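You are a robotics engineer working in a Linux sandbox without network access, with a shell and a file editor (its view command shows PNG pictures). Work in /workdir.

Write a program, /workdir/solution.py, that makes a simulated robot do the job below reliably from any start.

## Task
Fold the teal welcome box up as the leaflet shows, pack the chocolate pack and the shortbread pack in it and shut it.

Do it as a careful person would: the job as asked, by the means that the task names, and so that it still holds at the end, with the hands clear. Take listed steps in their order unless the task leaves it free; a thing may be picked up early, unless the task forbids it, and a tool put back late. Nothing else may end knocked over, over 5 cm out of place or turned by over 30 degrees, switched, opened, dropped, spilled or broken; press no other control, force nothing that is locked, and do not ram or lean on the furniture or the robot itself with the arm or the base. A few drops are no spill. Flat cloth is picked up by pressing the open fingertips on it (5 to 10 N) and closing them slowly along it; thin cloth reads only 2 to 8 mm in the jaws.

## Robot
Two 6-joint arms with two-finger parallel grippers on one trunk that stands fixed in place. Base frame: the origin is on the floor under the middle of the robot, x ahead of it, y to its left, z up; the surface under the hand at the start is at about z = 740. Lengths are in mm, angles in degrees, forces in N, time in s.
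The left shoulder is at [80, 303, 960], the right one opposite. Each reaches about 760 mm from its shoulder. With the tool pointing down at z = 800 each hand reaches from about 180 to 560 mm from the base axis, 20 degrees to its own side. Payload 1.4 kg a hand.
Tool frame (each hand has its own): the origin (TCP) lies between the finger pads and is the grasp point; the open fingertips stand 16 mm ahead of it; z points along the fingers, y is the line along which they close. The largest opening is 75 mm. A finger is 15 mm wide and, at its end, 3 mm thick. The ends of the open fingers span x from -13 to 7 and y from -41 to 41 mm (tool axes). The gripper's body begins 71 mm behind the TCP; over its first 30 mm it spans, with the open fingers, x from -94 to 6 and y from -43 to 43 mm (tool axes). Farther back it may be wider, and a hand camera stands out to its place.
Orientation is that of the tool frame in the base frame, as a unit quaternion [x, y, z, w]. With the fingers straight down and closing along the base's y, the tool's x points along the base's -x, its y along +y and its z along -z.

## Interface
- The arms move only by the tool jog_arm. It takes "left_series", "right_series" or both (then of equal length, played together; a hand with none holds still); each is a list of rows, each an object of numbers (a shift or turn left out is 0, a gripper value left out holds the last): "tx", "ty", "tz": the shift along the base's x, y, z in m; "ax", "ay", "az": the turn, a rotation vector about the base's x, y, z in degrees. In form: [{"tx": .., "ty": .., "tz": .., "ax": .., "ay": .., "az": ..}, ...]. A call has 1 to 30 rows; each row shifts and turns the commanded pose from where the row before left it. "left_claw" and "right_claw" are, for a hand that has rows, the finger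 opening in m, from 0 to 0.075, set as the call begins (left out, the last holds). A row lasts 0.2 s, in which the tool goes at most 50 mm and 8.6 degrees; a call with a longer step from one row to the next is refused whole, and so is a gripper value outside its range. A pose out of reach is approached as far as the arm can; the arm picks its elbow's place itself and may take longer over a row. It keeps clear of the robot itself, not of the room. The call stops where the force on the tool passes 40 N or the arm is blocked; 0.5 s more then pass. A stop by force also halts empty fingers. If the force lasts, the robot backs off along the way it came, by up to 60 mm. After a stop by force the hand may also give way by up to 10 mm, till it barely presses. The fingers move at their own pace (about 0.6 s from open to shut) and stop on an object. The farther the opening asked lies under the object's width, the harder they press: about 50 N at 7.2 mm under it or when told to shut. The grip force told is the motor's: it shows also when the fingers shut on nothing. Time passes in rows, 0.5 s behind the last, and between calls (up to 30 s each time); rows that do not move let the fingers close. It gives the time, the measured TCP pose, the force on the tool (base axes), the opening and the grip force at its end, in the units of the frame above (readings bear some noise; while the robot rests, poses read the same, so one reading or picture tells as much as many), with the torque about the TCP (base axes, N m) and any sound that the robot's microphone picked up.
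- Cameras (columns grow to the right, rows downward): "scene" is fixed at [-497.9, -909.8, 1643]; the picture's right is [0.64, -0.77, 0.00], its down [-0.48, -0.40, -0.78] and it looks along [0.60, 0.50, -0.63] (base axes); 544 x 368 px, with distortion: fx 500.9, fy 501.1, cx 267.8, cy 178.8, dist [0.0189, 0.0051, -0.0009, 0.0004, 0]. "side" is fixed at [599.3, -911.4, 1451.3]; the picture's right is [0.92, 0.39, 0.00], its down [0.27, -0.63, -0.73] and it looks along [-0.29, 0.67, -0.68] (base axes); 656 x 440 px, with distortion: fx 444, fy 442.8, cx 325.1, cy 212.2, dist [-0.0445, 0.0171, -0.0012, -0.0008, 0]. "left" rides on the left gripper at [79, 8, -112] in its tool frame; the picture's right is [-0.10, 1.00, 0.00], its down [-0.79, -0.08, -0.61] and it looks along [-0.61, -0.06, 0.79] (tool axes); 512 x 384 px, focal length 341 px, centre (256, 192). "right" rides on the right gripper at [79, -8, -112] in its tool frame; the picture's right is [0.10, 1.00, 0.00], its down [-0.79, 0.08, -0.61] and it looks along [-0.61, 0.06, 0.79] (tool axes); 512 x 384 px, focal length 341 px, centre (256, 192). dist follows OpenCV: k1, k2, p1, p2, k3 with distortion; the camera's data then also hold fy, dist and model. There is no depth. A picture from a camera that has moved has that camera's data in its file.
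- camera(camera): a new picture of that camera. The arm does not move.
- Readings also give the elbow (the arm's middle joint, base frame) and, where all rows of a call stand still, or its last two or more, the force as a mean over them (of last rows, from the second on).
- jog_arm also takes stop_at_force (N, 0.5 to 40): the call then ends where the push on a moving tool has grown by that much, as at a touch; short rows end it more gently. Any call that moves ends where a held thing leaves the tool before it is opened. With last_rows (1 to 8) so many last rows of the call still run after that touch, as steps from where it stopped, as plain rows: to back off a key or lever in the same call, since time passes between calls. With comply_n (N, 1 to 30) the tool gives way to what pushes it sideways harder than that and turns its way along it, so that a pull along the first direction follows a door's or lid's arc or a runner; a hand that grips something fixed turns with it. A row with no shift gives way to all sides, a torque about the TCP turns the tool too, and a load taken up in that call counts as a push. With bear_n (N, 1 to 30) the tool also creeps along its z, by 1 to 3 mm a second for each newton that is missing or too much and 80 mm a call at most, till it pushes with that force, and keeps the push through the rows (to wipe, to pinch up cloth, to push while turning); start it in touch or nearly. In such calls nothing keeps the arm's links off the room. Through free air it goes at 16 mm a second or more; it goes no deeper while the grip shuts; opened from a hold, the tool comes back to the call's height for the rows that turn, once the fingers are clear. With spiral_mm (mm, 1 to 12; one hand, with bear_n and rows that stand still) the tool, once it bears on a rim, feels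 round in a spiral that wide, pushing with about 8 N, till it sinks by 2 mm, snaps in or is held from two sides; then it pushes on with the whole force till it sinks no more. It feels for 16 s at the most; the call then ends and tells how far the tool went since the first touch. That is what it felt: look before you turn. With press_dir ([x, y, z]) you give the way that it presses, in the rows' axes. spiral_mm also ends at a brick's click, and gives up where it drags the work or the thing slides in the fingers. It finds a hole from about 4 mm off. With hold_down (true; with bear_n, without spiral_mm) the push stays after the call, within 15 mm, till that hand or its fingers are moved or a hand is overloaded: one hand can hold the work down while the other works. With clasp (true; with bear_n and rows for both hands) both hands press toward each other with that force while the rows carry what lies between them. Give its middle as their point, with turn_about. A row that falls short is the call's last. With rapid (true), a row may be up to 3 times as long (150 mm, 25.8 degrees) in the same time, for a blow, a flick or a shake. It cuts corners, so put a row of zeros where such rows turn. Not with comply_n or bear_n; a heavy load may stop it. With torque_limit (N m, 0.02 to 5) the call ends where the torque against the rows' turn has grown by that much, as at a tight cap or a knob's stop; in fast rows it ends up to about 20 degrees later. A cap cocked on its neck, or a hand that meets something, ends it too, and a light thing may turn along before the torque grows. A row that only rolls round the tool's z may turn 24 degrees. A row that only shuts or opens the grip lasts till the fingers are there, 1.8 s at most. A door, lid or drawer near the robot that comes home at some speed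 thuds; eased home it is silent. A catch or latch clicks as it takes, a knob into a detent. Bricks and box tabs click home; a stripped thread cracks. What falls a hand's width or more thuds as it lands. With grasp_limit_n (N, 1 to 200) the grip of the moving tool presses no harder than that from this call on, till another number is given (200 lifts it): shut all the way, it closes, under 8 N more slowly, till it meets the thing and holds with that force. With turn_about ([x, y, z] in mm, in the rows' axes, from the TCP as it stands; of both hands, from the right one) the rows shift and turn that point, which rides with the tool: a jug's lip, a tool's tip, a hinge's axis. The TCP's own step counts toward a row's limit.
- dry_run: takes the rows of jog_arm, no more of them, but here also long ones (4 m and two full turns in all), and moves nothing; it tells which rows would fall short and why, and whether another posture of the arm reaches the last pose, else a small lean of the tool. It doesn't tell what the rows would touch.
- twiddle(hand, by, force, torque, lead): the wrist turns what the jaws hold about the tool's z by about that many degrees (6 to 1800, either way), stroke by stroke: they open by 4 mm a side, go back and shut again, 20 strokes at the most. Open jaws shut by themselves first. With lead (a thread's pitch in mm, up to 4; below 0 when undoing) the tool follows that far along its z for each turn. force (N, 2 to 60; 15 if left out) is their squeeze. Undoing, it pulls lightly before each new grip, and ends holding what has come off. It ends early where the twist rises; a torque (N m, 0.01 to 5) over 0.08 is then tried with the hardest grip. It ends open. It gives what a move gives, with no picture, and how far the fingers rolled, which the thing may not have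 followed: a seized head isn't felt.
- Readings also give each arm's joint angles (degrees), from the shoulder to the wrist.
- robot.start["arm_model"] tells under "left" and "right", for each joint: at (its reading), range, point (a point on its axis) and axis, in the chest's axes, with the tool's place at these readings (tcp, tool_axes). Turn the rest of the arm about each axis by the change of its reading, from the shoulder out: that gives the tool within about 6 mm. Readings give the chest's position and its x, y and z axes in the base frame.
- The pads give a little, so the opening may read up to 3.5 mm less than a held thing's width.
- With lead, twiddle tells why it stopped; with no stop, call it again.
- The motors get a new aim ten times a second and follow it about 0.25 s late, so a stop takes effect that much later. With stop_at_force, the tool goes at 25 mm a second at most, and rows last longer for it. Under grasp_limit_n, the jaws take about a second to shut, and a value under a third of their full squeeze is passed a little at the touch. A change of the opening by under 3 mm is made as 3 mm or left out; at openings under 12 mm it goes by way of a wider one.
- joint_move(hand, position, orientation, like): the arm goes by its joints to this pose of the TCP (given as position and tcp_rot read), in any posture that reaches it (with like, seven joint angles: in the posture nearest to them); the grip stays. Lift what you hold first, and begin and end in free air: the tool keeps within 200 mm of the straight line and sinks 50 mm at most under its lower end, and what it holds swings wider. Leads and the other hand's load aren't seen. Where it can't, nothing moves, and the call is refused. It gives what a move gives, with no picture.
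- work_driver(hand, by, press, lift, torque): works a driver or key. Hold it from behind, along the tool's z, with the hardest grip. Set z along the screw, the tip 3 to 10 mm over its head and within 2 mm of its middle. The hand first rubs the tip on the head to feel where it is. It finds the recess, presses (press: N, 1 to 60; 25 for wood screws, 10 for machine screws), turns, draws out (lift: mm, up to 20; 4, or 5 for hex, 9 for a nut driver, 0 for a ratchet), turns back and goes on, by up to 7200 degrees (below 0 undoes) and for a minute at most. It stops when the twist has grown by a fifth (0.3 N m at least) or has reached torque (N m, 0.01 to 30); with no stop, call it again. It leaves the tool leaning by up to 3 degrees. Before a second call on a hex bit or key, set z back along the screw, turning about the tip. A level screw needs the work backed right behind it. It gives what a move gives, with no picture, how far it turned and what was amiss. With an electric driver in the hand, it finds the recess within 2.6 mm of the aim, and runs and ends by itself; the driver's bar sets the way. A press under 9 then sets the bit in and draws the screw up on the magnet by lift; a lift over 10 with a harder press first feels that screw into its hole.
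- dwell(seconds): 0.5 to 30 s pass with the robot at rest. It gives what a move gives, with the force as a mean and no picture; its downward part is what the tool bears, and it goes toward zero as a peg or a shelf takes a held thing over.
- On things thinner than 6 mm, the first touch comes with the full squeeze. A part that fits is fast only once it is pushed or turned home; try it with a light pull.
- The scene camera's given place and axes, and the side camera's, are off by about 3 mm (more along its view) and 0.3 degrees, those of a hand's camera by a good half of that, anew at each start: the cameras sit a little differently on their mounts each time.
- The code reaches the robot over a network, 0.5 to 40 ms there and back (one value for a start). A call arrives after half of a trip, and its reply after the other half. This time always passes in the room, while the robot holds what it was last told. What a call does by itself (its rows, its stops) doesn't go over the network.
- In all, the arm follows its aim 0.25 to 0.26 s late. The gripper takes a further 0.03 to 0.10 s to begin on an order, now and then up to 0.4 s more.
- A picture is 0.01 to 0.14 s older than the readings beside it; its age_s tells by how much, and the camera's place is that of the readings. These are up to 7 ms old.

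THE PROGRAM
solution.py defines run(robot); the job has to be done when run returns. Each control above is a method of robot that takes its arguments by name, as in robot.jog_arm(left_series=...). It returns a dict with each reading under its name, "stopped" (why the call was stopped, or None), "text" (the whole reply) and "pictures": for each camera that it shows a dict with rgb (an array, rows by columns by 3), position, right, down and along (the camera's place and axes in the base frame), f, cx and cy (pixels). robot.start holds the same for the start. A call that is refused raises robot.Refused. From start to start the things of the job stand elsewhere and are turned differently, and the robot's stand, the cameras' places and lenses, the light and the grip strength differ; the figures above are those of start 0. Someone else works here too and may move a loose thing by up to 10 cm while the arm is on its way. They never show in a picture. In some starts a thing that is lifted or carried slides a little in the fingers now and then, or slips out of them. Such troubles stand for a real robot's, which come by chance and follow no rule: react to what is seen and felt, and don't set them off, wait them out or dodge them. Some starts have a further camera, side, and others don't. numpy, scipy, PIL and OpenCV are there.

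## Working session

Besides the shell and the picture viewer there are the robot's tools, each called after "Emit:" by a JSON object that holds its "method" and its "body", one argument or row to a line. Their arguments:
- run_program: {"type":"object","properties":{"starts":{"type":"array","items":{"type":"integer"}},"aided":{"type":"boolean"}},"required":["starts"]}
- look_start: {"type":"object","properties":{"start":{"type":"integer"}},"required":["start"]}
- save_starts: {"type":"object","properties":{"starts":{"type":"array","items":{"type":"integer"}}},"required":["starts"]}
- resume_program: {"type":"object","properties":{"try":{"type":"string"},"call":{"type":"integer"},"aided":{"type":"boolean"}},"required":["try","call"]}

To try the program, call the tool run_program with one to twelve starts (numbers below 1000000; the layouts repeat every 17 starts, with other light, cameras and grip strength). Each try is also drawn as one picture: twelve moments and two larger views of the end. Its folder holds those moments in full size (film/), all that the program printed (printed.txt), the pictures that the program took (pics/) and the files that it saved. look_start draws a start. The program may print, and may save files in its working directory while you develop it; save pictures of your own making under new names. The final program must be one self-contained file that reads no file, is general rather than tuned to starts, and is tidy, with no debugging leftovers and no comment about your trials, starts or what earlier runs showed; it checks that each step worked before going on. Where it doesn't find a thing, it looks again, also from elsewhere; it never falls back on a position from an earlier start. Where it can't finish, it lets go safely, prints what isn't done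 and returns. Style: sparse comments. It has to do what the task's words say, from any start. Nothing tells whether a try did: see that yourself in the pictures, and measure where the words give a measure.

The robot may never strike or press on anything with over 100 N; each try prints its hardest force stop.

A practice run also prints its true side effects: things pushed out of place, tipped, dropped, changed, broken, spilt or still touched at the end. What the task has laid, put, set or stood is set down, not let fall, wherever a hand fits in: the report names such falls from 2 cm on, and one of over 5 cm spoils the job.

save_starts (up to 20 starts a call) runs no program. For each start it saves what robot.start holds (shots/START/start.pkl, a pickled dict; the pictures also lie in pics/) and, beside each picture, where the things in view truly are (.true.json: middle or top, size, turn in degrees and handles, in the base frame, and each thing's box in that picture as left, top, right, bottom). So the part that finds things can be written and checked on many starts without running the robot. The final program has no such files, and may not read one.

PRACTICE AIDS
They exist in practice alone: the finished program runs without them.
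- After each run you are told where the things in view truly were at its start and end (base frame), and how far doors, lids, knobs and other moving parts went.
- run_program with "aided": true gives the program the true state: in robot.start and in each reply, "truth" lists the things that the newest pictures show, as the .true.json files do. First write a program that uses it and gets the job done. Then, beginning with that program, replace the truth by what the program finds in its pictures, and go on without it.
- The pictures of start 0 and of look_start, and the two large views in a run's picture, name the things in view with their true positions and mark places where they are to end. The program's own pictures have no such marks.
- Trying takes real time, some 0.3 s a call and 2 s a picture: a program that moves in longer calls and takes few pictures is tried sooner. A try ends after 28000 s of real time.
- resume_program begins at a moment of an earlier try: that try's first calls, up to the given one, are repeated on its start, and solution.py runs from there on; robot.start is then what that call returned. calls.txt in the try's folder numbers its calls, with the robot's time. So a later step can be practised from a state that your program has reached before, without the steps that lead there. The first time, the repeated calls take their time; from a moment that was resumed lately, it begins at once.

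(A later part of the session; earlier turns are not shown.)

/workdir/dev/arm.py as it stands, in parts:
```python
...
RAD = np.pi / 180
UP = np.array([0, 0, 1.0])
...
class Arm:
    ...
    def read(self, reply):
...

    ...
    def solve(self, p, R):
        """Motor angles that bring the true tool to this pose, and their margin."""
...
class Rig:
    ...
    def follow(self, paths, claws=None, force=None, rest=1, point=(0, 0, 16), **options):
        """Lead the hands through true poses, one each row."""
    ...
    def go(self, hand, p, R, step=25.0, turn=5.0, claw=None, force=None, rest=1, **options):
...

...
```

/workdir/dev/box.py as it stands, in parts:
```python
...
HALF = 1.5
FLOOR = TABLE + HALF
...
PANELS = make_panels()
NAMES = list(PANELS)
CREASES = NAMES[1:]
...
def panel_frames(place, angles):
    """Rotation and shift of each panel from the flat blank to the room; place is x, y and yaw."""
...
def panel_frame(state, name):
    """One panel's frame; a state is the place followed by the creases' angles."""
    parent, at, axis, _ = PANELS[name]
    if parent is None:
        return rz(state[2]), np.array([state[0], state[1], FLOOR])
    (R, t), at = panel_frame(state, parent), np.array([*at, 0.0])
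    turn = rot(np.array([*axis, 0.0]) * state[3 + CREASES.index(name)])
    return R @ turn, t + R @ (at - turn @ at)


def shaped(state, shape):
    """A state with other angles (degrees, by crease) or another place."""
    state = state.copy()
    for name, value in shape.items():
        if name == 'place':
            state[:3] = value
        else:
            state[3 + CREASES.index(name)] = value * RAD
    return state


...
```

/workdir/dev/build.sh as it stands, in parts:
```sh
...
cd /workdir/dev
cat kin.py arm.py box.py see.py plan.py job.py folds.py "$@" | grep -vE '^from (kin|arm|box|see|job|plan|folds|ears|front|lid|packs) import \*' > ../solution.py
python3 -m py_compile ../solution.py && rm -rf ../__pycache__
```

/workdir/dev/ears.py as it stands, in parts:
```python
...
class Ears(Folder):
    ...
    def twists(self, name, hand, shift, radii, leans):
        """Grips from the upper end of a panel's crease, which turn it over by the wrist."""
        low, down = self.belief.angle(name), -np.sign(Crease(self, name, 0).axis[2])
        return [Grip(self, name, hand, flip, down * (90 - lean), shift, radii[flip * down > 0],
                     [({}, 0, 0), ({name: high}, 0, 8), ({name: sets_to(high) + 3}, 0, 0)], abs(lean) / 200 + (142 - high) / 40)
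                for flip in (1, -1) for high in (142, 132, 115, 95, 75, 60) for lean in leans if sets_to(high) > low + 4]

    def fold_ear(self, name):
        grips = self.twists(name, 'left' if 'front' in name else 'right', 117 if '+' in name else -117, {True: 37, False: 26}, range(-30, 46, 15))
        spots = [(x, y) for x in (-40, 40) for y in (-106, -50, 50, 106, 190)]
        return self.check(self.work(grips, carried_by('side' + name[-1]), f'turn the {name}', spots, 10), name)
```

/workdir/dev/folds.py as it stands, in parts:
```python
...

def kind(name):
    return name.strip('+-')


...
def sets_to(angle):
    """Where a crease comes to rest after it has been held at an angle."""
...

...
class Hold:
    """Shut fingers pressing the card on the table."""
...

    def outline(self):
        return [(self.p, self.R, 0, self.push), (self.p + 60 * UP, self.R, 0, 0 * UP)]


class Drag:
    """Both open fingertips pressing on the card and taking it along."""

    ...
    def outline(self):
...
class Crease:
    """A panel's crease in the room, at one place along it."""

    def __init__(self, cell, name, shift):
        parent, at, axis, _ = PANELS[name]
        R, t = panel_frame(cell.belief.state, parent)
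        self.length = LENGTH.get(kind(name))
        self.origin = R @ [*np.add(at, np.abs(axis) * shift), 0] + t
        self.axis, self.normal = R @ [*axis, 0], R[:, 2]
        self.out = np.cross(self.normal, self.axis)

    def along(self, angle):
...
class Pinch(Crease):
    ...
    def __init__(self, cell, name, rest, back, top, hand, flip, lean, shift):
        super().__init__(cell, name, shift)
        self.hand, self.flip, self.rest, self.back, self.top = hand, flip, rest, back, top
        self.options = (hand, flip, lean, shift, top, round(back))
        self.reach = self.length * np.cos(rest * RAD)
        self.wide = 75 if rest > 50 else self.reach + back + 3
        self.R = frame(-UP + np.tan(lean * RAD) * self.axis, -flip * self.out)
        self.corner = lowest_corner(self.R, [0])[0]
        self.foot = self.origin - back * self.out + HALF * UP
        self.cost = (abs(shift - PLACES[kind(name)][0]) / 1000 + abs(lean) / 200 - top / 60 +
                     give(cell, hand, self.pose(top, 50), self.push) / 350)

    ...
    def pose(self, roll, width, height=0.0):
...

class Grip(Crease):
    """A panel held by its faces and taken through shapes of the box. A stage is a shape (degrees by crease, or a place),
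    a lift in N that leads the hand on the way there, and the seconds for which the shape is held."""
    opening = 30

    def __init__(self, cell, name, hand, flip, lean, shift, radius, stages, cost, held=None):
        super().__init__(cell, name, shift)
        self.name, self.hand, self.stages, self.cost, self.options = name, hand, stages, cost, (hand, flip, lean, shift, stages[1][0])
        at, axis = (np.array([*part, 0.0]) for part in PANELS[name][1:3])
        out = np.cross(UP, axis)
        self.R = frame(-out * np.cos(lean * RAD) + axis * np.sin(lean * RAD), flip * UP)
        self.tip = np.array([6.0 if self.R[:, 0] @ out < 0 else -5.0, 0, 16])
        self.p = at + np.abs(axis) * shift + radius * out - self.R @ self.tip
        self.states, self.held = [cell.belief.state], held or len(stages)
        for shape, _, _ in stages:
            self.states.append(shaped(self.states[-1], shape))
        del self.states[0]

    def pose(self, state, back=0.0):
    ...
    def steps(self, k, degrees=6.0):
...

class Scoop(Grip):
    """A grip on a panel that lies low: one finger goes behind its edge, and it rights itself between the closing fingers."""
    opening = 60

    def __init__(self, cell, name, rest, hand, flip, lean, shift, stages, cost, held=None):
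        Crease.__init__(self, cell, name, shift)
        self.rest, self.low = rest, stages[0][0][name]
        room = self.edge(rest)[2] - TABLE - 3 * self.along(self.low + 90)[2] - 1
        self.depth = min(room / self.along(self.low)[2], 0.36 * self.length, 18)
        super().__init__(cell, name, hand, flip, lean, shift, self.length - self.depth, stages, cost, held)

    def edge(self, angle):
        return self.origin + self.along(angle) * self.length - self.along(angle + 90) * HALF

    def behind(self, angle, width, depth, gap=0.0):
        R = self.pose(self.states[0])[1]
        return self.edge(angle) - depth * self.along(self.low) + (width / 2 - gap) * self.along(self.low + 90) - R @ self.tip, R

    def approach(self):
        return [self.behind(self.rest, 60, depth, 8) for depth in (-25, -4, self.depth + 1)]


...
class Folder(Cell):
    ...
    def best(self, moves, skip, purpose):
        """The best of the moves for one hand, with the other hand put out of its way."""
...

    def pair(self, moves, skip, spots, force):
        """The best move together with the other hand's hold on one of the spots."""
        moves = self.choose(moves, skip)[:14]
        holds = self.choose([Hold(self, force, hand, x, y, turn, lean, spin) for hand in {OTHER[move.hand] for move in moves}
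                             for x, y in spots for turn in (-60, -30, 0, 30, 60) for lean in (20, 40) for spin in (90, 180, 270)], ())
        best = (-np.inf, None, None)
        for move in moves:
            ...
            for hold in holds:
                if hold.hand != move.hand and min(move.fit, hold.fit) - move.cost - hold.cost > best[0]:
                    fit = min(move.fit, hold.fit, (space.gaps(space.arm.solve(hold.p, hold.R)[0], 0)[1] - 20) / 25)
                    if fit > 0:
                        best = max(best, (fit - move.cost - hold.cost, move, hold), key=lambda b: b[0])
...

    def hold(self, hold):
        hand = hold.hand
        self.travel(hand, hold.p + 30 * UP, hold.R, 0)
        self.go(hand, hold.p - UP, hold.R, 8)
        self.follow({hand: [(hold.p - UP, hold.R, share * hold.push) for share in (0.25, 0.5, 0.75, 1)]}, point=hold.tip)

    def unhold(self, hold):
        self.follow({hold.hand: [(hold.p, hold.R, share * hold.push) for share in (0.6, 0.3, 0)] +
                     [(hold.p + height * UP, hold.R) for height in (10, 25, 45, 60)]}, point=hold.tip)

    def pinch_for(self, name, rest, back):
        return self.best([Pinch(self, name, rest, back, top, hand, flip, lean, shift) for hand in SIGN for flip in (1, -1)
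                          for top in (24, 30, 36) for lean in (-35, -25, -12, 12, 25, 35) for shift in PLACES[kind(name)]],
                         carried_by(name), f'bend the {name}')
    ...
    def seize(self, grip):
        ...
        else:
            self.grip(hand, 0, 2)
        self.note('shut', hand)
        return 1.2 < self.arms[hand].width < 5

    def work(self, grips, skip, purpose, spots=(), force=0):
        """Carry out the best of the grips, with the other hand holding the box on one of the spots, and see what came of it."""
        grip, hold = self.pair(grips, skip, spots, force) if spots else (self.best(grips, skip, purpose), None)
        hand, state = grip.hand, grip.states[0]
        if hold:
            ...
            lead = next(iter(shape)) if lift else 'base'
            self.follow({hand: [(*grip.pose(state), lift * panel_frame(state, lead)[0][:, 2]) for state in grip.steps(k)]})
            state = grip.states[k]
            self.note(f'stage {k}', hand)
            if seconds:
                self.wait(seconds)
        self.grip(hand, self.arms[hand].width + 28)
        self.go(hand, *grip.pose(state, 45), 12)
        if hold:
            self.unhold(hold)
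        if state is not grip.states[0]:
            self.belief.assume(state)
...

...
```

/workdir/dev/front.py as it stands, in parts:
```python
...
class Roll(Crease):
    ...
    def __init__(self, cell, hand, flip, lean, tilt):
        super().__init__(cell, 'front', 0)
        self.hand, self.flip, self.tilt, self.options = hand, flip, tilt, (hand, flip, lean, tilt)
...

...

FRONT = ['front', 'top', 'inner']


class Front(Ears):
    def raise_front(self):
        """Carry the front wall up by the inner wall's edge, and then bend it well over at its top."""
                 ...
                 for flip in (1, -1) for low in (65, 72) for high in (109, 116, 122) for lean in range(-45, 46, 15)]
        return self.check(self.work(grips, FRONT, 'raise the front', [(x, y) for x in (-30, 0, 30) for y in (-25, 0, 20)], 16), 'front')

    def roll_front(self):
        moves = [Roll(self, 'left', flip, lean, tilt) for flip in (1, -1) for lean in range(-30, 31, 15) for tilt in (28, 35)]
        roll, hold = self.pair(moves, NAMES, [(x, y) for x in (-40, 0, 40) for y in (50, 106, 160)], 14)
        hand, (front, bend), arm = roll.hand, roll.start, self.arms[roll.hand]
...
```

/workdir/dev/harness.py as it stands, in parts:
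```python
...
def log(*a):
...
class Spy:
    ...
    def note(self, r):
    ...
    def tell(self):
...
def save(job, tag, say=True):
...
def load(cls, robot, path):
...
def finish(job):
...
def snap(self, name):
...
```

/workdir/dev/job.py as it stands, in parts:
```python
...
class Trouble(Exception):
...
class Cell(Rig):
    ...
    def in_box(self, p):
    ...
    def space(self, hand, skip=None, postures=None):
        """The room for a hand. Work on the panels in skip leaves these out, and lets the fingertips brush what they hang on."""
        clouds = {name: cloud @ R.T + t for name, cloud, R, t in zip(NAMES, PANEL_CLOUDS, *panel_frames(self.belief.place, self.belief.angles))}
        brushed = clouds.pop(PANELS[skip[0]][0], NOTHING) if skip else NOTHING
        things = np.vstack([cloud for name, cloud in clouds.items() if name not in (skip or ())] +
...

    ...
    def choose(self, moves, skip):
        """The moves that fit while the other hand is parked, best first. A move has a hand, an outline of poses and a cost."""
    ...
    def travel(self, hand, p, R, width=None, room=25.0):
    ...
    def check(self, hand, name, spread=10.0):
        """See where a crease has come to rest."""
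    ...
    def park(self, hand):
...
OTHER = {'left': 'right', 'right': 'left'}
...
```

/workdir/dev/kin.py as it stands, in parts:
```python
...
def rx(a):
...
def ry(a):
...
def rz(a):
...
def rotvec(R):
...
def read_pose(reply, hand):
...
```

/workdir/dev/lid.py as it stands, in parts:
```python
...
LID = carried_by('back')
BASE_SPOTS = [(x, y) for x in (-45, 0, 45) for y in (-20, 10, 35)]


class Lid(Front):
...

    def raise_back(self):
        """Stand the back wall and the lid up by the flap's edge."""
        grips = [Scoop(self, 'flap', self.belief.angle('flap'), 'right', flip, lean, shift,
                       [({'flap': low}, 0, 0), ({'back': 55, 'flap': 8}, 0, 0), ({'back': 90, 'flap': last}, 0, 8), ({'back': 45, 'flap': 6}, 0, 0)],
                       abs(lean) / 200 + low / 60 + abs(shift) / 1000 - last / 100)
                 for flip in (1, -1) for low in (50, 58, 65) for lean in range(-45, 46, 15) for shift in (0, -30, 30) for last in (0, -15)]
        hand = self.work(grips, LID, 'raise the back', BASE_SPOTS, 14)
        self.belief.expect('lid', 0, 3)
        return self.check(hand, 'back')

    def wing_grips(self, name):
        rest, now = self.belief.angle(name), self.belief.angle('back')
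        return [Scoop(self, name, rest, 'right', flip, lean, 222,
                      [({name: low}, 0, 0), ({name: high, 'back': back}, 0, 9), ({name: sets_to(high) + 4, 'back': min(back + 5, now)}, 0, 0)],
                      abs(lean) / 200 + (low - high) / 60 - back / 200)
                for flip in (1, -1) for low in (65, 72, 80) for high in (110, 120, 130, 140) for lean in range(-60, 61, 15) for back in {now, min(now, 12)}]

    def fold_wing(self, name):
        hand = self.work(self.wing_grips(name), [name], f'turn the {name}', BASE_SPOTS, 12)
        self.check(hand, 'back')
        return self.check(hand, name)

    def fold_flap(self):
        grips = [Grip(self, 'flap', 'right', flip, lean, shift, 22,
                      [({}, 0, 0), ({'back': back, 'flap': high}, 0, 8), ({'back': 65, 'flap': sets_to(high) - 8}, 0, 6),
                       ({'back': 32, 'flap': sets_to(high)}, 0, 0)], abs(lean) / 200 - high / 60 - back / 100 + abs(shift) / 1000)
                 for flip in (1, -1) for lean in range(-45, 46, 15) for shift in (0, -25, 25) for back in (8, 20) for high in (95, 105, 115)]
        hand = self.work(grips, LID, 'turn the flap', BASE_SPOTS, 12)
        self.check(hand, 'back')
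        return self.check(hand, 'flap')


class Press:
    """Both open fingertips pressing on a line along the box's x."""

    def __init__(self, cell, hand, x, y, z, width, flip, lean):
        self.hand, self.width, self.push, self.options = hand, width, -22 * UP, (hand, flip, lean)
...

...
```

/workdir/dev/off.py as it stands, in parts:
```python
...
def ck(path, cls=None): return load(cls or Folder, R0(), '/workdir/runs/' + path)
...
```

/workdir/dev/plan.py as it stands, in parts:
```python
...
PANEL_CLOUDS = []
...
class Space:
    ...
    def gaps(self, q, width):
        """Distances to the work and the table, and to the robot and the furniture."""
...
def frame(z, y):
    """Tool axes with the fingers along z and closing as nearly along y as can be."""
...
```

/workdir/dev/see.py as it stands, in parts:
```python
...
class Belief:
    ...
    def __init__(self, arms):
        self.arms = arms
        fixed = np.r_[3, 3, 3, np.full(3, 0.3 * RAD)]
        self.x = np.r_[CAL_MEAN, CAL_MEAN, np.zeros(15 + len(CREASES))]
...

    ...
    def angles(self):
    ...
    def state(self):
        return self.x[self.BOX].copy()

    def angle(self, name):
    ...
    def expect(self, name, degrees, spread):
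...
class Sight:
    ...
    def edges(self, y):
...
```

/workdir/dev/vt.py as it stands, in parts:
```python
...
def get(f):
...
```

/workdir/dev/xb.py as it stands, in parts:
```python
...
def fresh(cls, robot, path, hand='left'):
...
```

```bash
cd /workdir/dev && mkdir -p bak7 && cp box.py see.py job.py folds.py ears.py front.py lid.py bak7/ && python3 - <<'E'
import re
def sub(f, a, b, n=1):
    s = open(f).read(); assert a in s, (f, a); open(f, 'w').write(s.replace(a, b) if n == 0 else s.replace(a, b, n))
sub('box.py', '''    """One panel's frame; a state is the place followed by the creases' angles."""
    parent, at, axis, _ = PANELS[name]
    if parent is None:
        return rz(state[2]), np.array([state[0], state[1], FLOOR])
''', '''    """One panel's frame. A state is the place, the creases' angles, and how far the box is tipped over its front and side edges."""
    parent, at, axis, _ = PANELS[name]
    if parent is None:
        turn, edge = rx(state[-2]) @ ry(-state[-1]), np.array([-95 * np.sign(state[-1]), -83, -HALF])
        return rz(state[2]) @ turn, rz(state[2]) @ (edge - turn @ edge) + [state[0], state[1], FLOOR]
''')
sub('box.py', "state[3 + CREASES.index(name)] = value * RAD", "state[3 + (CREASES + ['pitch', 'roll']).index(name)] = value * RAD")
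sub('see.py', '''        fixed = np.r_[3, 3, 3''', '''        self.tilt = np.zeros(2)
        fixed = np.r_[3, 3, 3''')
sub('see.py', "return self.x[self.BOX].copy()", "return np.r_[self.x[self.BOX], self.tilt]")
sub('job.py', '''        clouds = {name: cloud @ R.T + t for name, cloud, R, t in zip(NAMES, PANEL_CLOUDS, *panel_frames(self.belief.place, self.belief.angles))}
''', '''        frames = [panel_frame(self.belief.state, name) for name in NAMES]
        clouds = {name: cloud @ R.T + t for name, cloud, (R, t) in zip(NAMES, PANEL_CLOUDS, frames)}
''')
f = 'folds.py'
sub(f, '''    def __init__(self, cell, name, shift):
        parent, at, axis, _ = PANELS[name]
        R, t = panel_frame(cell.belief.state, parent)
''', '''    def __init__(self, state, name, shift):
        parent, at, axis, _ = PANELS[name]
        R, t = panel_frame(state, parent)
''')
sub(f, '''        super().__init__(cell, name, shift)
        self.hand, self.flip, self.rest''', '''        super().__init__(cell.belief.state, name, shift)
        self.hand, self.flip, self.rest''')
sub(f, "class Grip(Crease):", "class Grip:")
sub(f, "    opening = 30\n", "    opening, thickness, squeeze = 30, 3.0, 0\n")
sub(f, '''        super().__init__(cell, name, shift)
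        self.name, self.hand''', '''        self.name, self.hand''')
sub(f, "self.p = at + np.abs(axis) * shift + radius * out - self.R @ self.tip", "self.p = at + np.abs(axis) * shift + radius * out + (self.thickness / 2 - HALF) * UP - self.R @ self.tip")
sub(f, "class Scoop(Grip):", '''class Prop(Grip):
    """A grip on a standing wall that steadies the box, and can tip it so that its lying panels come off the table."""

    def __init__(self, cell, name, tilt, force, hand, flip, lean, shift):
        if name == 'front':
            self.opening, self.thickness, self.squeeze = 36, 9.7, 4
        super().__init__(cell, name, hand, flip, lean, shift, 24, [({}, 0, 0), (tilt, 0, 0), ({'pitch': 0, 'roll': 0}, 0, 0)],
                         abs(lean) / 200 + abs(shift) / 500)
        self.force = force

    def bearing(self, state):
        return (*self.pose(np.r_[self.states[0][:-2], state[-2:]]), -self.force * UP * (not state[-2:].any()))

    def stance(self):
        return [self.pose(state) for state in self.states[:2]]


class Scoop(Grip, Crease):''')
sub(f, "Crease.__init__(self, cell, name, shift)", "Crease.__init__(self, shaped(cell.belief.state, stages[0][0]), name, shift)")
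sub(f, '''        self.depth = min(room / self.along(self.low)[2], 0.36 * self.length, 18)
''', '''        self.depth = min(room / max(self.along(self.low)[2], 0.1), 0.42 * self.length, 18)
        self.gap = np.clip(room - self.depth, 8, 15)
''')
sub(f, "    opening = 60\n", "    opening = 66\n")
sub(f, "return [self.behind(self.rest, 60, depth, 8) for depth", "return [self.behind(self.rest, self.opening, depth, self.gap) for depth")
sub(f, '''    def outline(self):
        return [(self.p, self.R, 0, self.push), (self.p + 60 * UP, self.R, 0, 0 * UP)]
''', '''    def outline(self):
        return [(self.p, self.R, 0, self.push), (self.p + 60 * UP, self.R, 0, 0 * UP)]

    def stance(self):
        return [(self.p, self.R)]
''')
sub(f, '''    def pair(self, moves, skip, spots, force):
        """The best move together with the other hand's hold on one of the spots."""
        moves = self.choose(moves, skip)[:14]
        holds = self.choose([Hold(self, force, hand, x, y, turn, lean, spin) for hand in {OTHER[move.hand] for move in moves}
                             for x, y in spots for turn in (-60, -30, 0, 30, 60) for lean in (20, 40) for spin in (90, 180, 270)], ())
''', '''    def presses(self, hand, spots, force):
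        return self.choose([Hold(self, force, hand, x, y, turn, lean, spin) for x, y in spots
                            for turn in (-60, -30, 0, 30, 60) for lean in (20, 40) for spin in (90, 180, 270)], ())

    def props(self, hand, names, force, **tilt):
        return [prop for name in names for prop in self.choose(
            [Prop(self, name, tilt, force, hand, flip, lean, shift) for flip in (1, -1) for lean in range(-45, 46, 15) for shift in (-30, 0, 30)],
            FRONT if name == 'front' else [name])]

    def pair(self, moves, skip, holds):
        """The best move together with one of the other hand's holds."""
        moves = self.choose(moves, skip)[:14]
''')
sub(f, '''                if hold.hand != move.hand and min(move.fit, hold.fit) - move.cost - hold.cost > best[0]:
                    fit = min(move.fit, hold.fit, (space.gaps(space.arm.solve(hold.p, hold.R)[0], 0)[1] - 20) / 25)
''', '''                if min(move.fit, hold.fit) - move.cost - hold.cost > best[0]:
                    fit = min(move.fit, hold.fit, *((space.gaps(space.arm.solve(*pose)[0], 0)[1] - 20) / 25 for pose in hold.stance()))
''')
sub(f, '''        hand = hold.hand
        self.travel(hand, hold.p + 30''', '''        hand = hold.hand
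        if isinstance(hold, Prop):
            if not self.seize(hold):
                self.release(hold, hold.states[0])
                raise Trouble(f'the {hold.name} was missed')
            self.follow({hand: [hold.bearing(state) for state in hold.steps(1, 3)]}, rest=2)
            self.belief.tilt = hold.states[1][-2:]
            self.note('tipped', hand, np.degrees(rotvec(self.arms[hand].pose()[1] @ hold.pose(hold.states[0])[1].T)))
            return
        self.travel(hand, hold.p + 30''')
sub(f, '''    def unhold(self, hold):
''', '''    def unhold(self, hold):
        if isinstance(hold, Prop):
            flat, tilt = hold.states[0], self.belief.tilt
            self.follow({hold.hand: [hold.pose(np.r_[flat[:-2], tilt * share]) for share in np.linspace(1, 0, 6 if tilt.any() else 2)]})
            self.belief.tilt = np.zeros(2)
            return self.release(hold, flat)
''')
sub(f, '''            self.grip(hand, 0, 2)
        self.note('shut', hand)
        return 1.2 < self.arms[hand].width < 5

    def work(self, grips, skip, purpose, spots=(), force=0):
        """Carry out the best of the grips, with the other hand holding the box on one of the spots, and see what came of it."""
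        grip, hold = self.pair(grips, skip, spots, force) if spots else (self.best(grips, skip, purpose), None)
''', '''            self.grip(hand, grip.squeeze, 2)
        self.note('shut', hand, self.arms[hand].grip)
        return 0.4 * grip.thickness < self.arms[hand].width < grip.thickness + 2.5

    def release(self, grip, state):
        self.grip(grip.hand, self.arms[grip.hand].width + 28)
        self.go(grip.hand, *grip.pose(state, 45), 12)

    def work(self, grips, skip, purpose, holds=None):
        """Carry out the best of the grips, with the other hand in one of the holds."""
        grip, hold = (self.best(grips, skip, purpose), None) if holds is None else self.pair(grips, skip, holds)
''')
sub(f, '''            self.follow({hand: [(*grip.pose(state), lift * panel_frame(state, lead)[0][:, 2]) for state in grip.steps(k)]})
            state = grip.states[k]
''', '''            paths = {hand: [(*grip.pose(state), lift * panel_frame(state, lead)[0][:, 2]) for state in grip.steps(k)]}
            if isinstance(hold, Prop) and (grip.states[k] != state)[-2:].any():
                paths[hold.hand] = [hold.bearing(state) for state in grip.steps(k)]
            self.follow(paths)
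            state = grip.states[k]
            self.belief.tilt = state[-2:]
''')
sub(f, '''        self.grip(hand, self.arms[hand].width + 28)
        self.go(hand, *grip.pose(state, 45), 12)
        if hold:
            self.unhold(hold)
''', '''        self.release(grip, state)
        if hold:
            if self.belief.tilt.any():
                self.go(hand, *grip.pose(state, 80), 15)
            self.unhold(hold)
''')
sub(f, "\n\ndef kind(name):", "\nFRONT = ['front', 'top', 'inner']\n\n\ndef kind(name):")
sub('front.py', "FRONT = ['front', 'top', 'inner']\n\n\n", "")
sub('front.py', "super().__init__(cell, 'front', 0)", "super().__init__(cell.belief.state, 'front', 0)")
sub('front.py', "[(x, y) for x in (-30, 0, 30) for y in (-25, 0, 20)], 16), 'front')", "self.presses('right', [(x, y) for x in (-30, 0, 30) for y in (-25, 0, 20)], 16)), 'front')")
sub('front.py', "self.pair(moves, NAMES, [(x, y) for x in (-40, 0, 40) for y in (50, 106, 160)], 14)", "self.pair(moves, NAMES, self.presses('right', [(x, y) for x in (-40, 0, 40) for y in (50, 106, 160)], 14))")
sub('ears.py', "Crease(self, name, 0)", "Crease(self.belief.state, name, 0)")
sub('ears.py', '''        grips = self.twists(name, 'left' if 'front' in name else 'right', 117''', '''        hand = 'left' if 'front' in name else 'right'
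        grips = self.twists(name, hand, 117''')
sub('ears.py', "f'turn the {name}', spots, 10)", "f'turn the {name}', self.presses(OTHER[hand], spots, 10))")
s = open('lid.py').read()
a, b = s.index("    def raise_back"), s.index("class Press")
s = s[:a] + '''    def raise_back(self):
        """Tip the box by its front wall till the flap can be taken, and stand the back wall and the lid up by it."""
        now, rest = self.belief.angle('back'), self.belief.angle('flap')
        start = {'pitch': 15, 'back': now - 5, 'lid': -3} if now < 10 else {}
        grips = [Scoop(self, 'flap', rest, 'right', flip, lean, shift,
                       [({'flap': low, **start}, 0, 0), ({'back': 55, 'lid': 0, 'flap': 8, 'pitch': 0}, 0, 0),
                        ({'back': 90, 'flap': last}, 0, 8), ({'back': 45, 'flap': 6}, 0, 0)],
                       abs(lean) / 200 + low / 100 + abs(shift) / 1000 - last / 100)
                 for flip in (1, -1) for low in (20, 35, 50) for lean in range(-45, 46, 15) for shift in (0, -30, 30) for last in (0, -15)]
        hand = self.work(grips, LID, 'raise the back', self.props('left', ['front'], 8, pitch=start.get('pitch', 0)))
        self.belief.expect('lid', 0, 3)
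        return self.check(hand, 'back')

    def wing_grips(self, name):
        rest, now = self.belief.angle(name), self.belief.angle('back')
        return [Scoop(self, name, rest, 'right', flip, lean, 222,
                      [({name: low}, 0, 0), ({name: high, 'back': back}, 0, 9), ({name: sets_to(high) + 4, 'back': min(back + 5, now)}, 0, 0)],
                      abs(lean) / 200 + (low - high) / 60 - back / 200)
                for flip in (1, -1) for low in (50, 65, 72, 80) for high in (110, 120, 130, 140) for lean in range(-60, 61, 15) for back in {now, min(now, 12)}]

    def fold_wing(self, name):
        hand = self.work(self.wing_grips(name), [name], f'turn the {name}', self.props('left', ['front'], 8))
        self.check(hand, 'back')
        return self.check(hand, name)

    def fold_flap(self):
        grips = [Grip(self, 'flap', 'right', flip, lean, shift, 22,
                      [({}, 0, 0), ({'back': back, 'flap': high}, 0, 8), ({'back': 65, 'flap': sets_to(high) - 8}, 0, 6),
                       ({'back': 32, 'flap': sets_to(high)}, 0, 0)], abs(lean) / 200 - high / 60 - back / 100 + abs(shift) / 1000)
                 for flip in (1, -1) for lean in range(-45, 46, 15) for shift in (0, -25, 25) for back in (8, 20) for high in (95, 105, 115)]
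        hand = self.work(grips, LID, 'turn the flap', self.props('left', ['front'], 8))
        self.check(hand, 'back')
        return self.check(hand, 'flap')


''' + s[b:]
s = s.replace("BASE_SPOTS = [(x, y) for x in (-45, 0, 45) for y in (-20, 10, 35)]\n", "")
open('lid.py', 'w').write(s)
E
cat > x16.py <<'E'
def run(robot):
    J = fresh(Lid, robot, '053_start10/ck_seated.pkl'); robot = J.robot
    try:
        if J.raise_back() < 15: raise Trouble('back stayed')
        save(J, 'back')
        for name in ('wing+', 'wing-'):
            for k in range(2):
                if J.belief.angle(name) < 60: J.fold_wing(name)
        save(J, 'wings')
        J.fold_flap()
        J.park('left'); J.park('right'); J.snap('scene'); log(robot.tell()); save(J, 'all')
    except Trouble as e: log(e)
    finally: finish(J)
E
./build.sh ears.py front.py lid.py harness.py xb.py x16.py && python3 mock.py; cat /tmp/mock/log.txt | cut -c1-200
```

```text
mock calls 82 sim 168 real 29
499 pair  ('right', 1, -15, 0, {'back': 55, 'lid': 0, 'flap': 8, 'pitch': 0}) 0.8 ('left', -1, 0, 0, {'pitch': 15}) 0.8 T 404,6 y179 side+=89 side-=89 fear+=90 fear-=90 bear+=84 bear-=79 front=89 top=
502 shut tip [  5.4 -76.6  26.7] w 4.0 9 T 404,6 y179 
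503 tipped tip [  5.6 -84.7  25. ] w 4.0 [-14.8   0.2  -0. ] T 404,6 y179 
508 shut tip [ -5.8 297.6  78.6] w 2 9 T 404,6 y179 
509 stage 1 tip [ -6.1 209.4 189.3] w 2 T 404,6 y179 
510 stage 2 tip [ -6.2  81.9 229.3] w 2 T 404,6 y179 
512 stage 3 tip [ -5.6 239.8 164.4] w 2 T 404,6 y179 
== checkpoint back call 518 t 38.00000000000001
518 pair  ('right', -1, 60, 222, {'wing+': 130, 'back': np.float64(45.0)}) 0.94 ('left', -1, 0, 0, {}) 0.83 T 404,6 y179 
522 shut tip [  4.  -78.7  26.7] w 4.0 9 T 404,6 y179 
523 tipped tip [  4.  -78.7  26.7] w 4.0 [-0.3 -0.   0. ] T 404,6 y179 
528 shut tip [ 95.5 160.3 117.1] w 2 9 T 404,6 y179 
529 stage 1 tip [ 68.5 162.8 114.5] w 2 T 404,6 y179 
531 stage 2 tip [ 91.7 159.  118.6] w 2 T 404,6 y179 
538 pair  ('right', 1, -60, 222, {'wing-': 140, 'back': np.float64(45.0)}) 0.04 ('left', -1, 0, 0, {}) 0.04 T 404,6 y179 
542 shut tip [  4.  -78.7  26.7] w 4.0 9 T 404,6 y179 
543 tipped tip [  4.  -78.7  26.7] w 4.0 [-0.3 -0.   0. ] T 404,6 y179 
548 shut tip [-91.9 160.9 117. ] w 2 9 T 404,6 y179 
549 stage 1 tip [-64.6 165.3 111.3] w 2 T 404,6 y179 
551 stage 2 tip [-88.5 157.7 119.5] w 2 T 404,6 y179 
== checkpoint wings call 558 t 117.79999999999998
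558 pair  ('right', 1, -45, -25, {'back': 20, 'flap': 115}) 1 ('left', -1, 0, 0, {}) 0.82 T 404,6 y179 
562 shut tip [  4.  -78.7  26.7] w 4.0 9 T 404,6 y179 
563 tipped tip [  4.  -78.7  26.7] w 4.0 [-0.3 -0.   0. ] T 404,6 y179 
566 shut tip [-29.1 241.5 165. ] w 2 9 T 404,6 y179 
567 stage 1 tip [-29.3 253.4  89.3] w 2 T 404,6 y179 
569 stage 2 tip [-29.6 152.7 206.9] w 2 T 404,6 y179 
571 stage 3 tip [-28.9 248.2 134.1] w 2 T 404,6 y179 
T 404,6 y179 
== checkpoint all call 580 t 167.99999999999997
```

Emit:
{"method": "resume_program", "body": {
  "try": "053_start10",
  "call": 498,
  "aided": true
}}

```text
start 10: the program ran to its end; ended at 1174 s after 104 calls; force stops 0; side effects: none; picture: runs/054_start10/film.png
truly, at the start (base frame, mm): teal welcome box middle [354.0, -43.0, 741.0], turned 177.0 degrees; chocolate pack middle [479.0, 314.0, 749.0], turned 81.0 degrees; teal welcome box inside top [354.0, -45.0, 743.0], turned 177.0 degrees; shortbread pack middle [265.0, 203.0, 750.0], turned 0.0 degrees; teal welcome box right side middle [238.0, -37.0, 741.0], turned to 0.0 degrees (shut 90.0, open 0.0); teal welcome box inner wall middle [363.0, 118.0, 741.0], turned to 0.0 degrees (shut 90.0, open 0.0); teal welcome box right front ear middle [244.0, 70.0, 741.0], turned to -0.0 degrees (shut 90.0, open 0.0); teal welcome box wall top middle [362.0, 91.0, 741.0], turned to -0.0 degrees (shut 90.0, open 0.0); teal welcome box right back ear middle [232.0, -142.0, 741.0], turned to 0.0 degrees (shut 90.0, open 0.0); teal welcome box front wall middle [360.0, 63.0, 741.0], turned to -0.0 degrees (shut 90.0, open 0.0); teal welcome box back wall middle [348.0, -150.0, 741.0], turned to -0.0 degrees (shut 90.0, open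 0.0); teal welcome box left side middle [470.0, -50.0, 741.0], turned to 0.0 degrees (shut 90.0, open 0.0); teal welcome box right lid wing middle [237.0, -248.0, 741.0], turned to 0.0 degrees (shut 90.0, open 0.0); teal welcome box left front ear middle [476.0, 57.0, 741.0], turned to -0.0 degrees (shut 90.0, open 0.0); teal welcome box left back ear middle [464.0, -155.0, 741.0], turned to 0.0 degrees (shut 90.0, open 0.0); teal welcome box lid middle [342.0, -250.0, 741.0], turned to 0.0 degrees (shut 90.0, open 0.0)
truly, at the end (base frame, mm): teal welcome box middle [388.0, -3.0, 741.0], turned 173.0 degrees; chocolate pack middle [479.0, 314.0, 749.0], turned 81.0 degrees; teal welcome box inside top [388.0, -5.0, 743.0], turned 173.0 degrees; shortbread pack middle [265.0, 203.0, 750.0], turned 0.0 degrees; teal welcome box wall top middle [398.0, 75.0, 791.0], turned to 81.5 degrees (shut 90.0, open 0.0); teal welcome box inner wall middle [398.0, 71.0, 767.0], turned to 97.6 degrees (shut 90.0, open 0.0); teal welcome box front wall middle [399.0, 78.0, 766.0], turned to 89.5 degrees (shut 90.0, open 0.0); teal welcome box left lid wing middle [470.0, -205.0, 807.0], turned to 1.1 degrees (shut 90.0, open 0.0); teal welcome box right side middle [297.0, 9.0, 766.0], turned to 89.3 degrees (shut 90.0, open 0.0); teal welcome box left side middle [480.0, -14.0, 766.0], turned to 88.9 degrees (shut 90.0, open 0.0); teal welcome box lid flap middle [356.0, -263.0, 866.0], turned to 0.1 degrees (shut 90.0, open 0.0); teal welcome box lid middle [365.0, -189.0, 805.0], turned to 21.0 degrees (shut 90.0, open 0.0); teal welcome box right back ear middle [314.0, -75.0, 766.0], turned to 84.0 degrees (shut 90.0, open 0.0); teal welcome box left back ear middle [442.0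, -94.0, 766.0], turned to 79.1 degrees (shut 90.0, open 0.0); teal welcome box back wall middle [375.0, -107.0, 749.0], turned to 18.1 degrees (shut 90.0, open 0.0); leaflet middle [677.0, -181.0, 873.0], turned -91.0 degrees
truly, parts that move: teal welcome box right side turns from 90 (shut) to 0 (open) degrees: 0 at the start, 0 to 89.5 on the way, 89.3 at the end; teal welcome box inner wall turns from 90 (shut) to 0 (open) degrees: 0 at the start, 0 to 101.2 on the way, 97.6 at the end; teal welcome box right front ear turns from 90 (shut) to 0 (open) degrees: -0 at the start, -0 to 89.8 on the way, 89.6 at the end; teal welcome box wall top turns from 90 (shut) to 0 (open) degrees: -0 at the start, -0 to 92.7 on the way, 81.5 at the end; teal welcome box right back ear turns from 90 (shut) to 0 (open) degrees: 0 at the start, 0 to 87.5 on the way, 84 at the end; teal welcome box front wall turns from 90 (shut) to 0 (open) degrees: -0 at the start, -0 to 90.5 on the way, 89.5 at the end; teal welcome box back wall turns from 90 (shut) to 0 (open) degrees: -0 at the start, -1.5 to 60.7 on the way, 18.1 at the end; teal welcome box left side turns from 90 (shut) to 0 (open) degrees: 0 at the start, 0 to 89.3 on the way, 88.9 at the end
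```

```bash
cd /workdir; dev/L 190 120 's/ T \([0-9]*,-*[0-9]*\) y/ \1 y/; s/; the commanded.*//; s/np.float64//g' | grep -vE '^look| nip'
```

```text
054_start10
500 pair  ('right', 1, -15, 0, {'back': 55, 'lid': 0, 'flap': 8, 'pitch': 0}) 0.81 ('left', -1, 0, 0, {'pitch': 15}) 0.78 404,6 y179 
504 shut tip [  2.8 -78.8  26.6] w 9.0 39.2 405,6 y180 z742 t1 
505 tipped tip [  4.6 -89.   26.5] w 9.0 [-14.1  -0.3   0.2] 402,12 y179 z763 t15 
510 shut tip [-25.  273.3 111.1] w 2.2 58.2 402,12 y179 z763 t15 lid=2 flap=4
511 stage 1 tip [-31.1 197.5 202. ] w 2.0 404,-10 y-180 z755 t9 top=93 back=18 lid=43 flap=-7
512 stage 2 tip [-31.2  87.  236.6] w 2.2 399,-11 y-180 z762 t13 bear+=85 bear-=85 top=89 inner=91 back=39 lid=53 flap=-10
514 stage 3 tip [-26.6 224.5 185.9] w 2.0 400,-7 y180 z751 t6 top=84 inner=97 back=32 lid=18 flap=-8
   seen back 29 true 23 in 2 ck 521
== checkpoint back call 521 t 1002.1
521 pair  ('right', -1, 60, 222, {'wing+': 130, 'back': (28.59078149161643)}) 0.94 ('left', -1, 0, 0, {}) 0.79 401,-4 y180 
525 shut tip [  4.9 -79.2  26.2] w 8.8 39.4 401,-2 y-180 
526 tipped tip [  5.8 -79.5  24.4] w 8.8 [ 0.1 -0.2  0.4] 401,-2 y-180 
531 shut tip [ 72.8 172.4 120.1] w 0.0 39.7 401,-2 y-180 back=19 lid=20
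   seen back 23 true 20 in 4 ck 540
   seen wing+ 0 true 0 in 2 ck 542
542 pair  ('right', -1, 60, 222, {'wing+': 130, 'back': (21.3260208461663)}) 0.96 ('left', -1, 30, 0, {}) 0.96 401,-2 y-180 
546 shut tip [ -7.  -77.6  30.9] w 8.8 39.7 401,-5 y180 
547 tipped tip [ -5.3 -75.7  29. ] w 8.8 [-0.4 -0.2 -0.4] 401,-5 y180 
552 shut tip [ 75.8 163.1 119.9] w 0.0 44.8 401,-5 y180 
   seen back 21 true 20 in 2 ck 559
   seen wing+ -1 true 0 in 2 ck 561
561 pair  ('right', 1, -60, 222, {'wing-': 130, 'back': (20.565606690636113)}) 0.57 ('left', -1, 0, 0, {}) 0.57 402,-5 y180 
565 shut tip [  5.6 -78.6  24.6] w 8.8 39.8 402,-5 y180 
566 tipped tip [  5.7 -79.1  22.8] w 8.8 [ 0.  -0.2  0.3] 401,-5 y180 
   ! 567 jog_arm right hand short: row 22 (row 22: joint 4 at its end (1 is at the shoulder); short by 10.0 mm and 2.0 degrees)
572 shut tip [-107.5  186.8   90.5] w 0.0 40.6 394,-2 y175 bear-=79 lid=32
   seen back 22 true 21 in 4 ck 581
   seen wing- 1 true 1 in 2 ck 583
583 pair  ('right', 1, -60, 222, {'wing-': 130, 'back': (21.326267270428254)}) 0.75 ('left', -1, 0, 0, {}) 0.75 392,-2 y175 
587 shut tip [  4.8 -76.   24.6] w 8.8 38.8 392,-5 y175 inner=98
588 tipped tip [  5.6 -75.3  22.8] w 8.8 [-0.1 -0.3 -0.4] 392,-5 y175 
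593 shut tip [-90.6 171.1 102.7] w 0.0 45.3 388,-3 y173 back=18 lid=21
   seen back 17 true 18 in 2 ck 600
   seen wing- 1 true 1 in 2 ck 602
== checkpoint wings call 602 t 1173.7
there is no room for both hands
```

View /workdir/runs/054_start10/film.png

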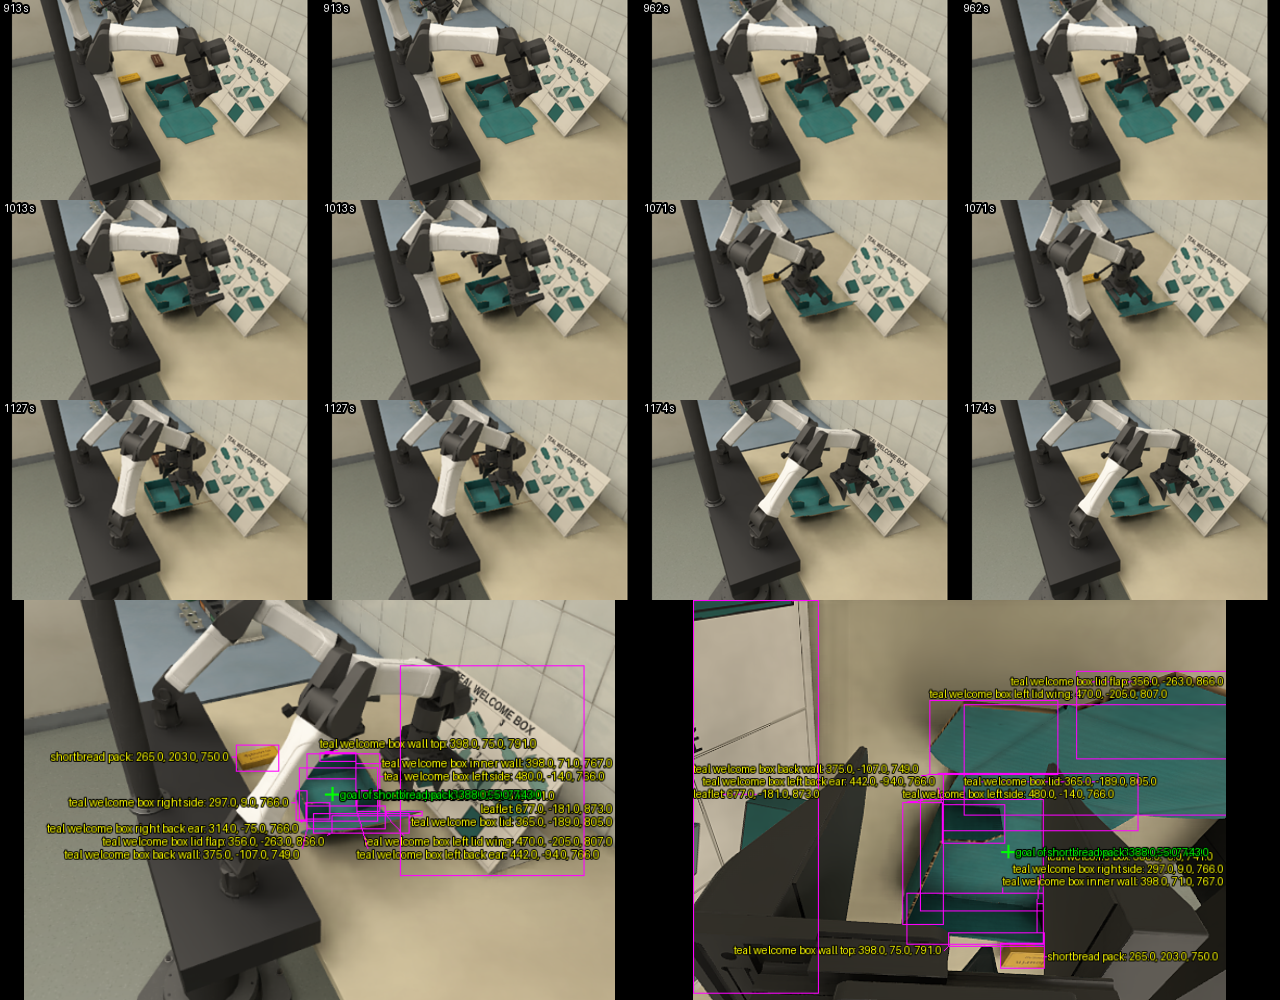

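```bash
cd /workdir/dev; cat tr.py; cat > /tmp/t1.py <<'E'
exec(open('/workdir/dev/off.py').read())
import pickle
J = ck('053_start10/ck_seated.pkl', Lid)
tr = pickle.load(open('/workdir/runs/054_start10/trace.pkl', 'rb'))
for n, name, k, r, c in tr:
    if 501 <= n <= 515:
        out = [n, name, [x for x in k if 'series' in x], {a: b for a, b in k.items() if 'claw' in a}]
        for h in ('left', 'right'):
            if h + '_position' not in r: continue
            p, R = read_pose(r, h); cp, cR = c[h][0]
            out += [h[0], J.in_box(p).round(0), 'lead', (J.in_box(cp) - J.in_box(p)).round(0), 'rot', np.degrees(rotvec(cR @ R.T)).round(0), 'F', np.round(r[h + '_wrist_force']), 'w', r[h + '_width']]
        print(*out)
E
python3 /tmp/t1.py | cut -c1-260
```

```text
import pickle,sys,glob
d=sorted(glob.glob('/workdir/runs/%s*'%sys.argv[1]))[0]
t=pickle.load(open(d+'/trace.pkl','rb')); hand,part=sys.argv[2],sys.argv[3]
for rng in sys.argv[4:]:
    a,b=map(int,rng.split('-')); out=[]
    for n,name,k,r,_ in t:
        if a<=n<=b and hand+'_width' in r:
            ang=[x['now'] for x in r.get('truth') or [] if x['name'].endswith(part)]
            c=k.get(hand+'_claw')
            out.append(f"{n}:{'c%.0f '%(c*1000) if c is not None else ''}w{r[hand+'_width']:.0f} g{r[hand+'_grip_force']:.0f} F{r[hand+'_wrist_force'][2]:.0f} a{ang[0] if ang else -99:.0f}")
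    print(' | '.join(out)); print()
501 jog_arm ['right_series'] {} l [-17. -70. 146.] lead [-0. -1. -6.] rot [-0.  2. -0.] F [-10.   6.  -1.] w 75.0 r [ 82. 397. 286.] lead [ 25.  22. -27.] rot [-2.  7. -2.] F [ 2. -0.  0.] w 0.0
502 jog_arm ['left_series'] {'left_claw': 0.036} l [  5. -67.  88.] lead [-9. -2. 10.] rot [-0. -3.  2.] F [ 6. -5. -3.] w 36.1 r [ 82. 397. 286.] lead [ 25.  22. -27.] rot [-2.  7. -2.] F [-0.  0. -3.] w 0.0
503 jog_arm ['left_series'] {} l [  3. -63.  45.] lead [  4.  -3. -13.] rot [1. 1. 0.] F [ 0. -0.  4.] w 36.1 r [ 82. 397. 286.] lead [ 25.  22. -27.] rot [-2.  7. -2.] F [-0.  1. -2.] w 0.0
504 jog_arm ['left_series'] {'left_claw': 0.004} l [  3. -63.  45.] lead [  5.  -3. -13.] rot [1. 1. 0.] F [ 3. -1.  4.] w 9.0 r [ 82. 397. 286.] lead [ 25.  22. -27.] rot [-2.  7. -2.] F [ 1.  1. -2.] w 0.0
505 jog_arm ['left_series'] {} l [  3. -81.  47.] lead [-4.  4.  8.] rot [-3. -1. -1.] F [ 7. -4. -2.] w 9.0 r [ 82. 397. 286.] lead [ 25.  22. -27.] rot [-2.  7. -2.] F [ 0. -0. -2.] w 0.0
506 jog_arm ['right_series'] {'right_claw': 0.066} l [  3. -81.  47.] lead [-5.  4.  8.] rot [-2. -1. -1.] F [ 6. -4. -1.] w 9.0 r [-20. 332. 147.] lead [ 15.  25. -36.] rot [-3.  1.  4.] F [-5.  8.  3.] w 66.4
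507 jog_arm ['right_series'] {} l [  3. -81.  47.] lead [-5.  4.  8.] rot [-2. -1. -1.] F [ 6. -4. -2.] w 9.0 r [-28. 317. 134.] lead [ 20.  17. -20.] rot [-4.  2.  5.] F [ 5. -9. -4.] w 66.4
508 jog_arm ['right_series'] {} l [  3. -81.  47.] lead [-5.  4.  8.] rot [-2. -1. -1.] F [ 6. -3. -2.] w 9.0 r [-27. 297. 124.] lead [ 20.  17. -20.] rot [-3.  2.  5.] F [ 6. -8. -5.] w 66.4
509 jog_arm ['right_series'] {'right_claw': 0.02425080975550047} l [  3. -81.  47.] lead [-5.  4.  8.] rot [-2. -1. -1.] F [ 6. -3. -2.] w 9.0 r [-20. 301. 118.] lead [ 20.  26. -40.] rot [-4.  4.  5.] F [-4.  9.  2.] w 24.4
510 jog_arm ['right_series'] {'right_claw': 0.0} l [  2. -81.  47.] lead [-4.  4.  8.] rot [-2. -1. -1.] F [ 7. -3. -2.] w 9.0 r [-20. 296. 126.] lead [ 18.  19. -20.] rot [-2.  3.  4.] F [  3. -10.  -4.] w 2.2
511 jog_arm ['right_series', 'left_series'] {} l [  7. -52.  44.] lead [ 10. -22. -25.] rot [8. 2. 0.] F [-8.  6.  7.] w 9.2 r [-27. 206. 222.] lead [23. 14. -3.] rot [-2.  4.  1.] F [ 1. -1. -9.] w 2.0
512 jog_arm ['right_series'] {} l [ 10. -52.  46.] lead [  7. -21. -26.] rot [ 8.  0. -0.] F [-2.  3.  8.] w 10.3 r [-24.  83. 252.] lead [ 23.  -1. -15.] rot [ 2.  5. -2.] F [ -9. -10. -10.] w 2.2
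513 dwell [] {} l [  9. -52.  45.] lead [  7. -22. -26.] rot [ 7.  1. -0.] F [-1.  2.  9.] w 9.7 r [-23.  77. 254.] lead [ 22.   5. -16.] rot [ 1.  5. -1.] F [-4. -5. -8.] w 2.0
514 jog_arm ['right_series'] {} l [  9. -53.  45.] lead [  8. -20. -25.] rot [6. 2. 0.] F [-5.  2.  7.] w 9.2 r [-22. 238. 205.] lead [ 19.  19. -32.] rot [-2.  4.  4.] F [0. 1. 3.] w 2.0
515 jog_arm ['right_series'] {'right_claw': 0.03} l [  8. -55.  44.] lead [  8. -18. -24.] rot [5. 2. 0.] F [-5.  2.  8.] w 9.0 r [-26. 236. 208.] lead [ 22.  21. -35.] rot [-3.  5.  3.] F [2. 1. 3.] w 29.9
```

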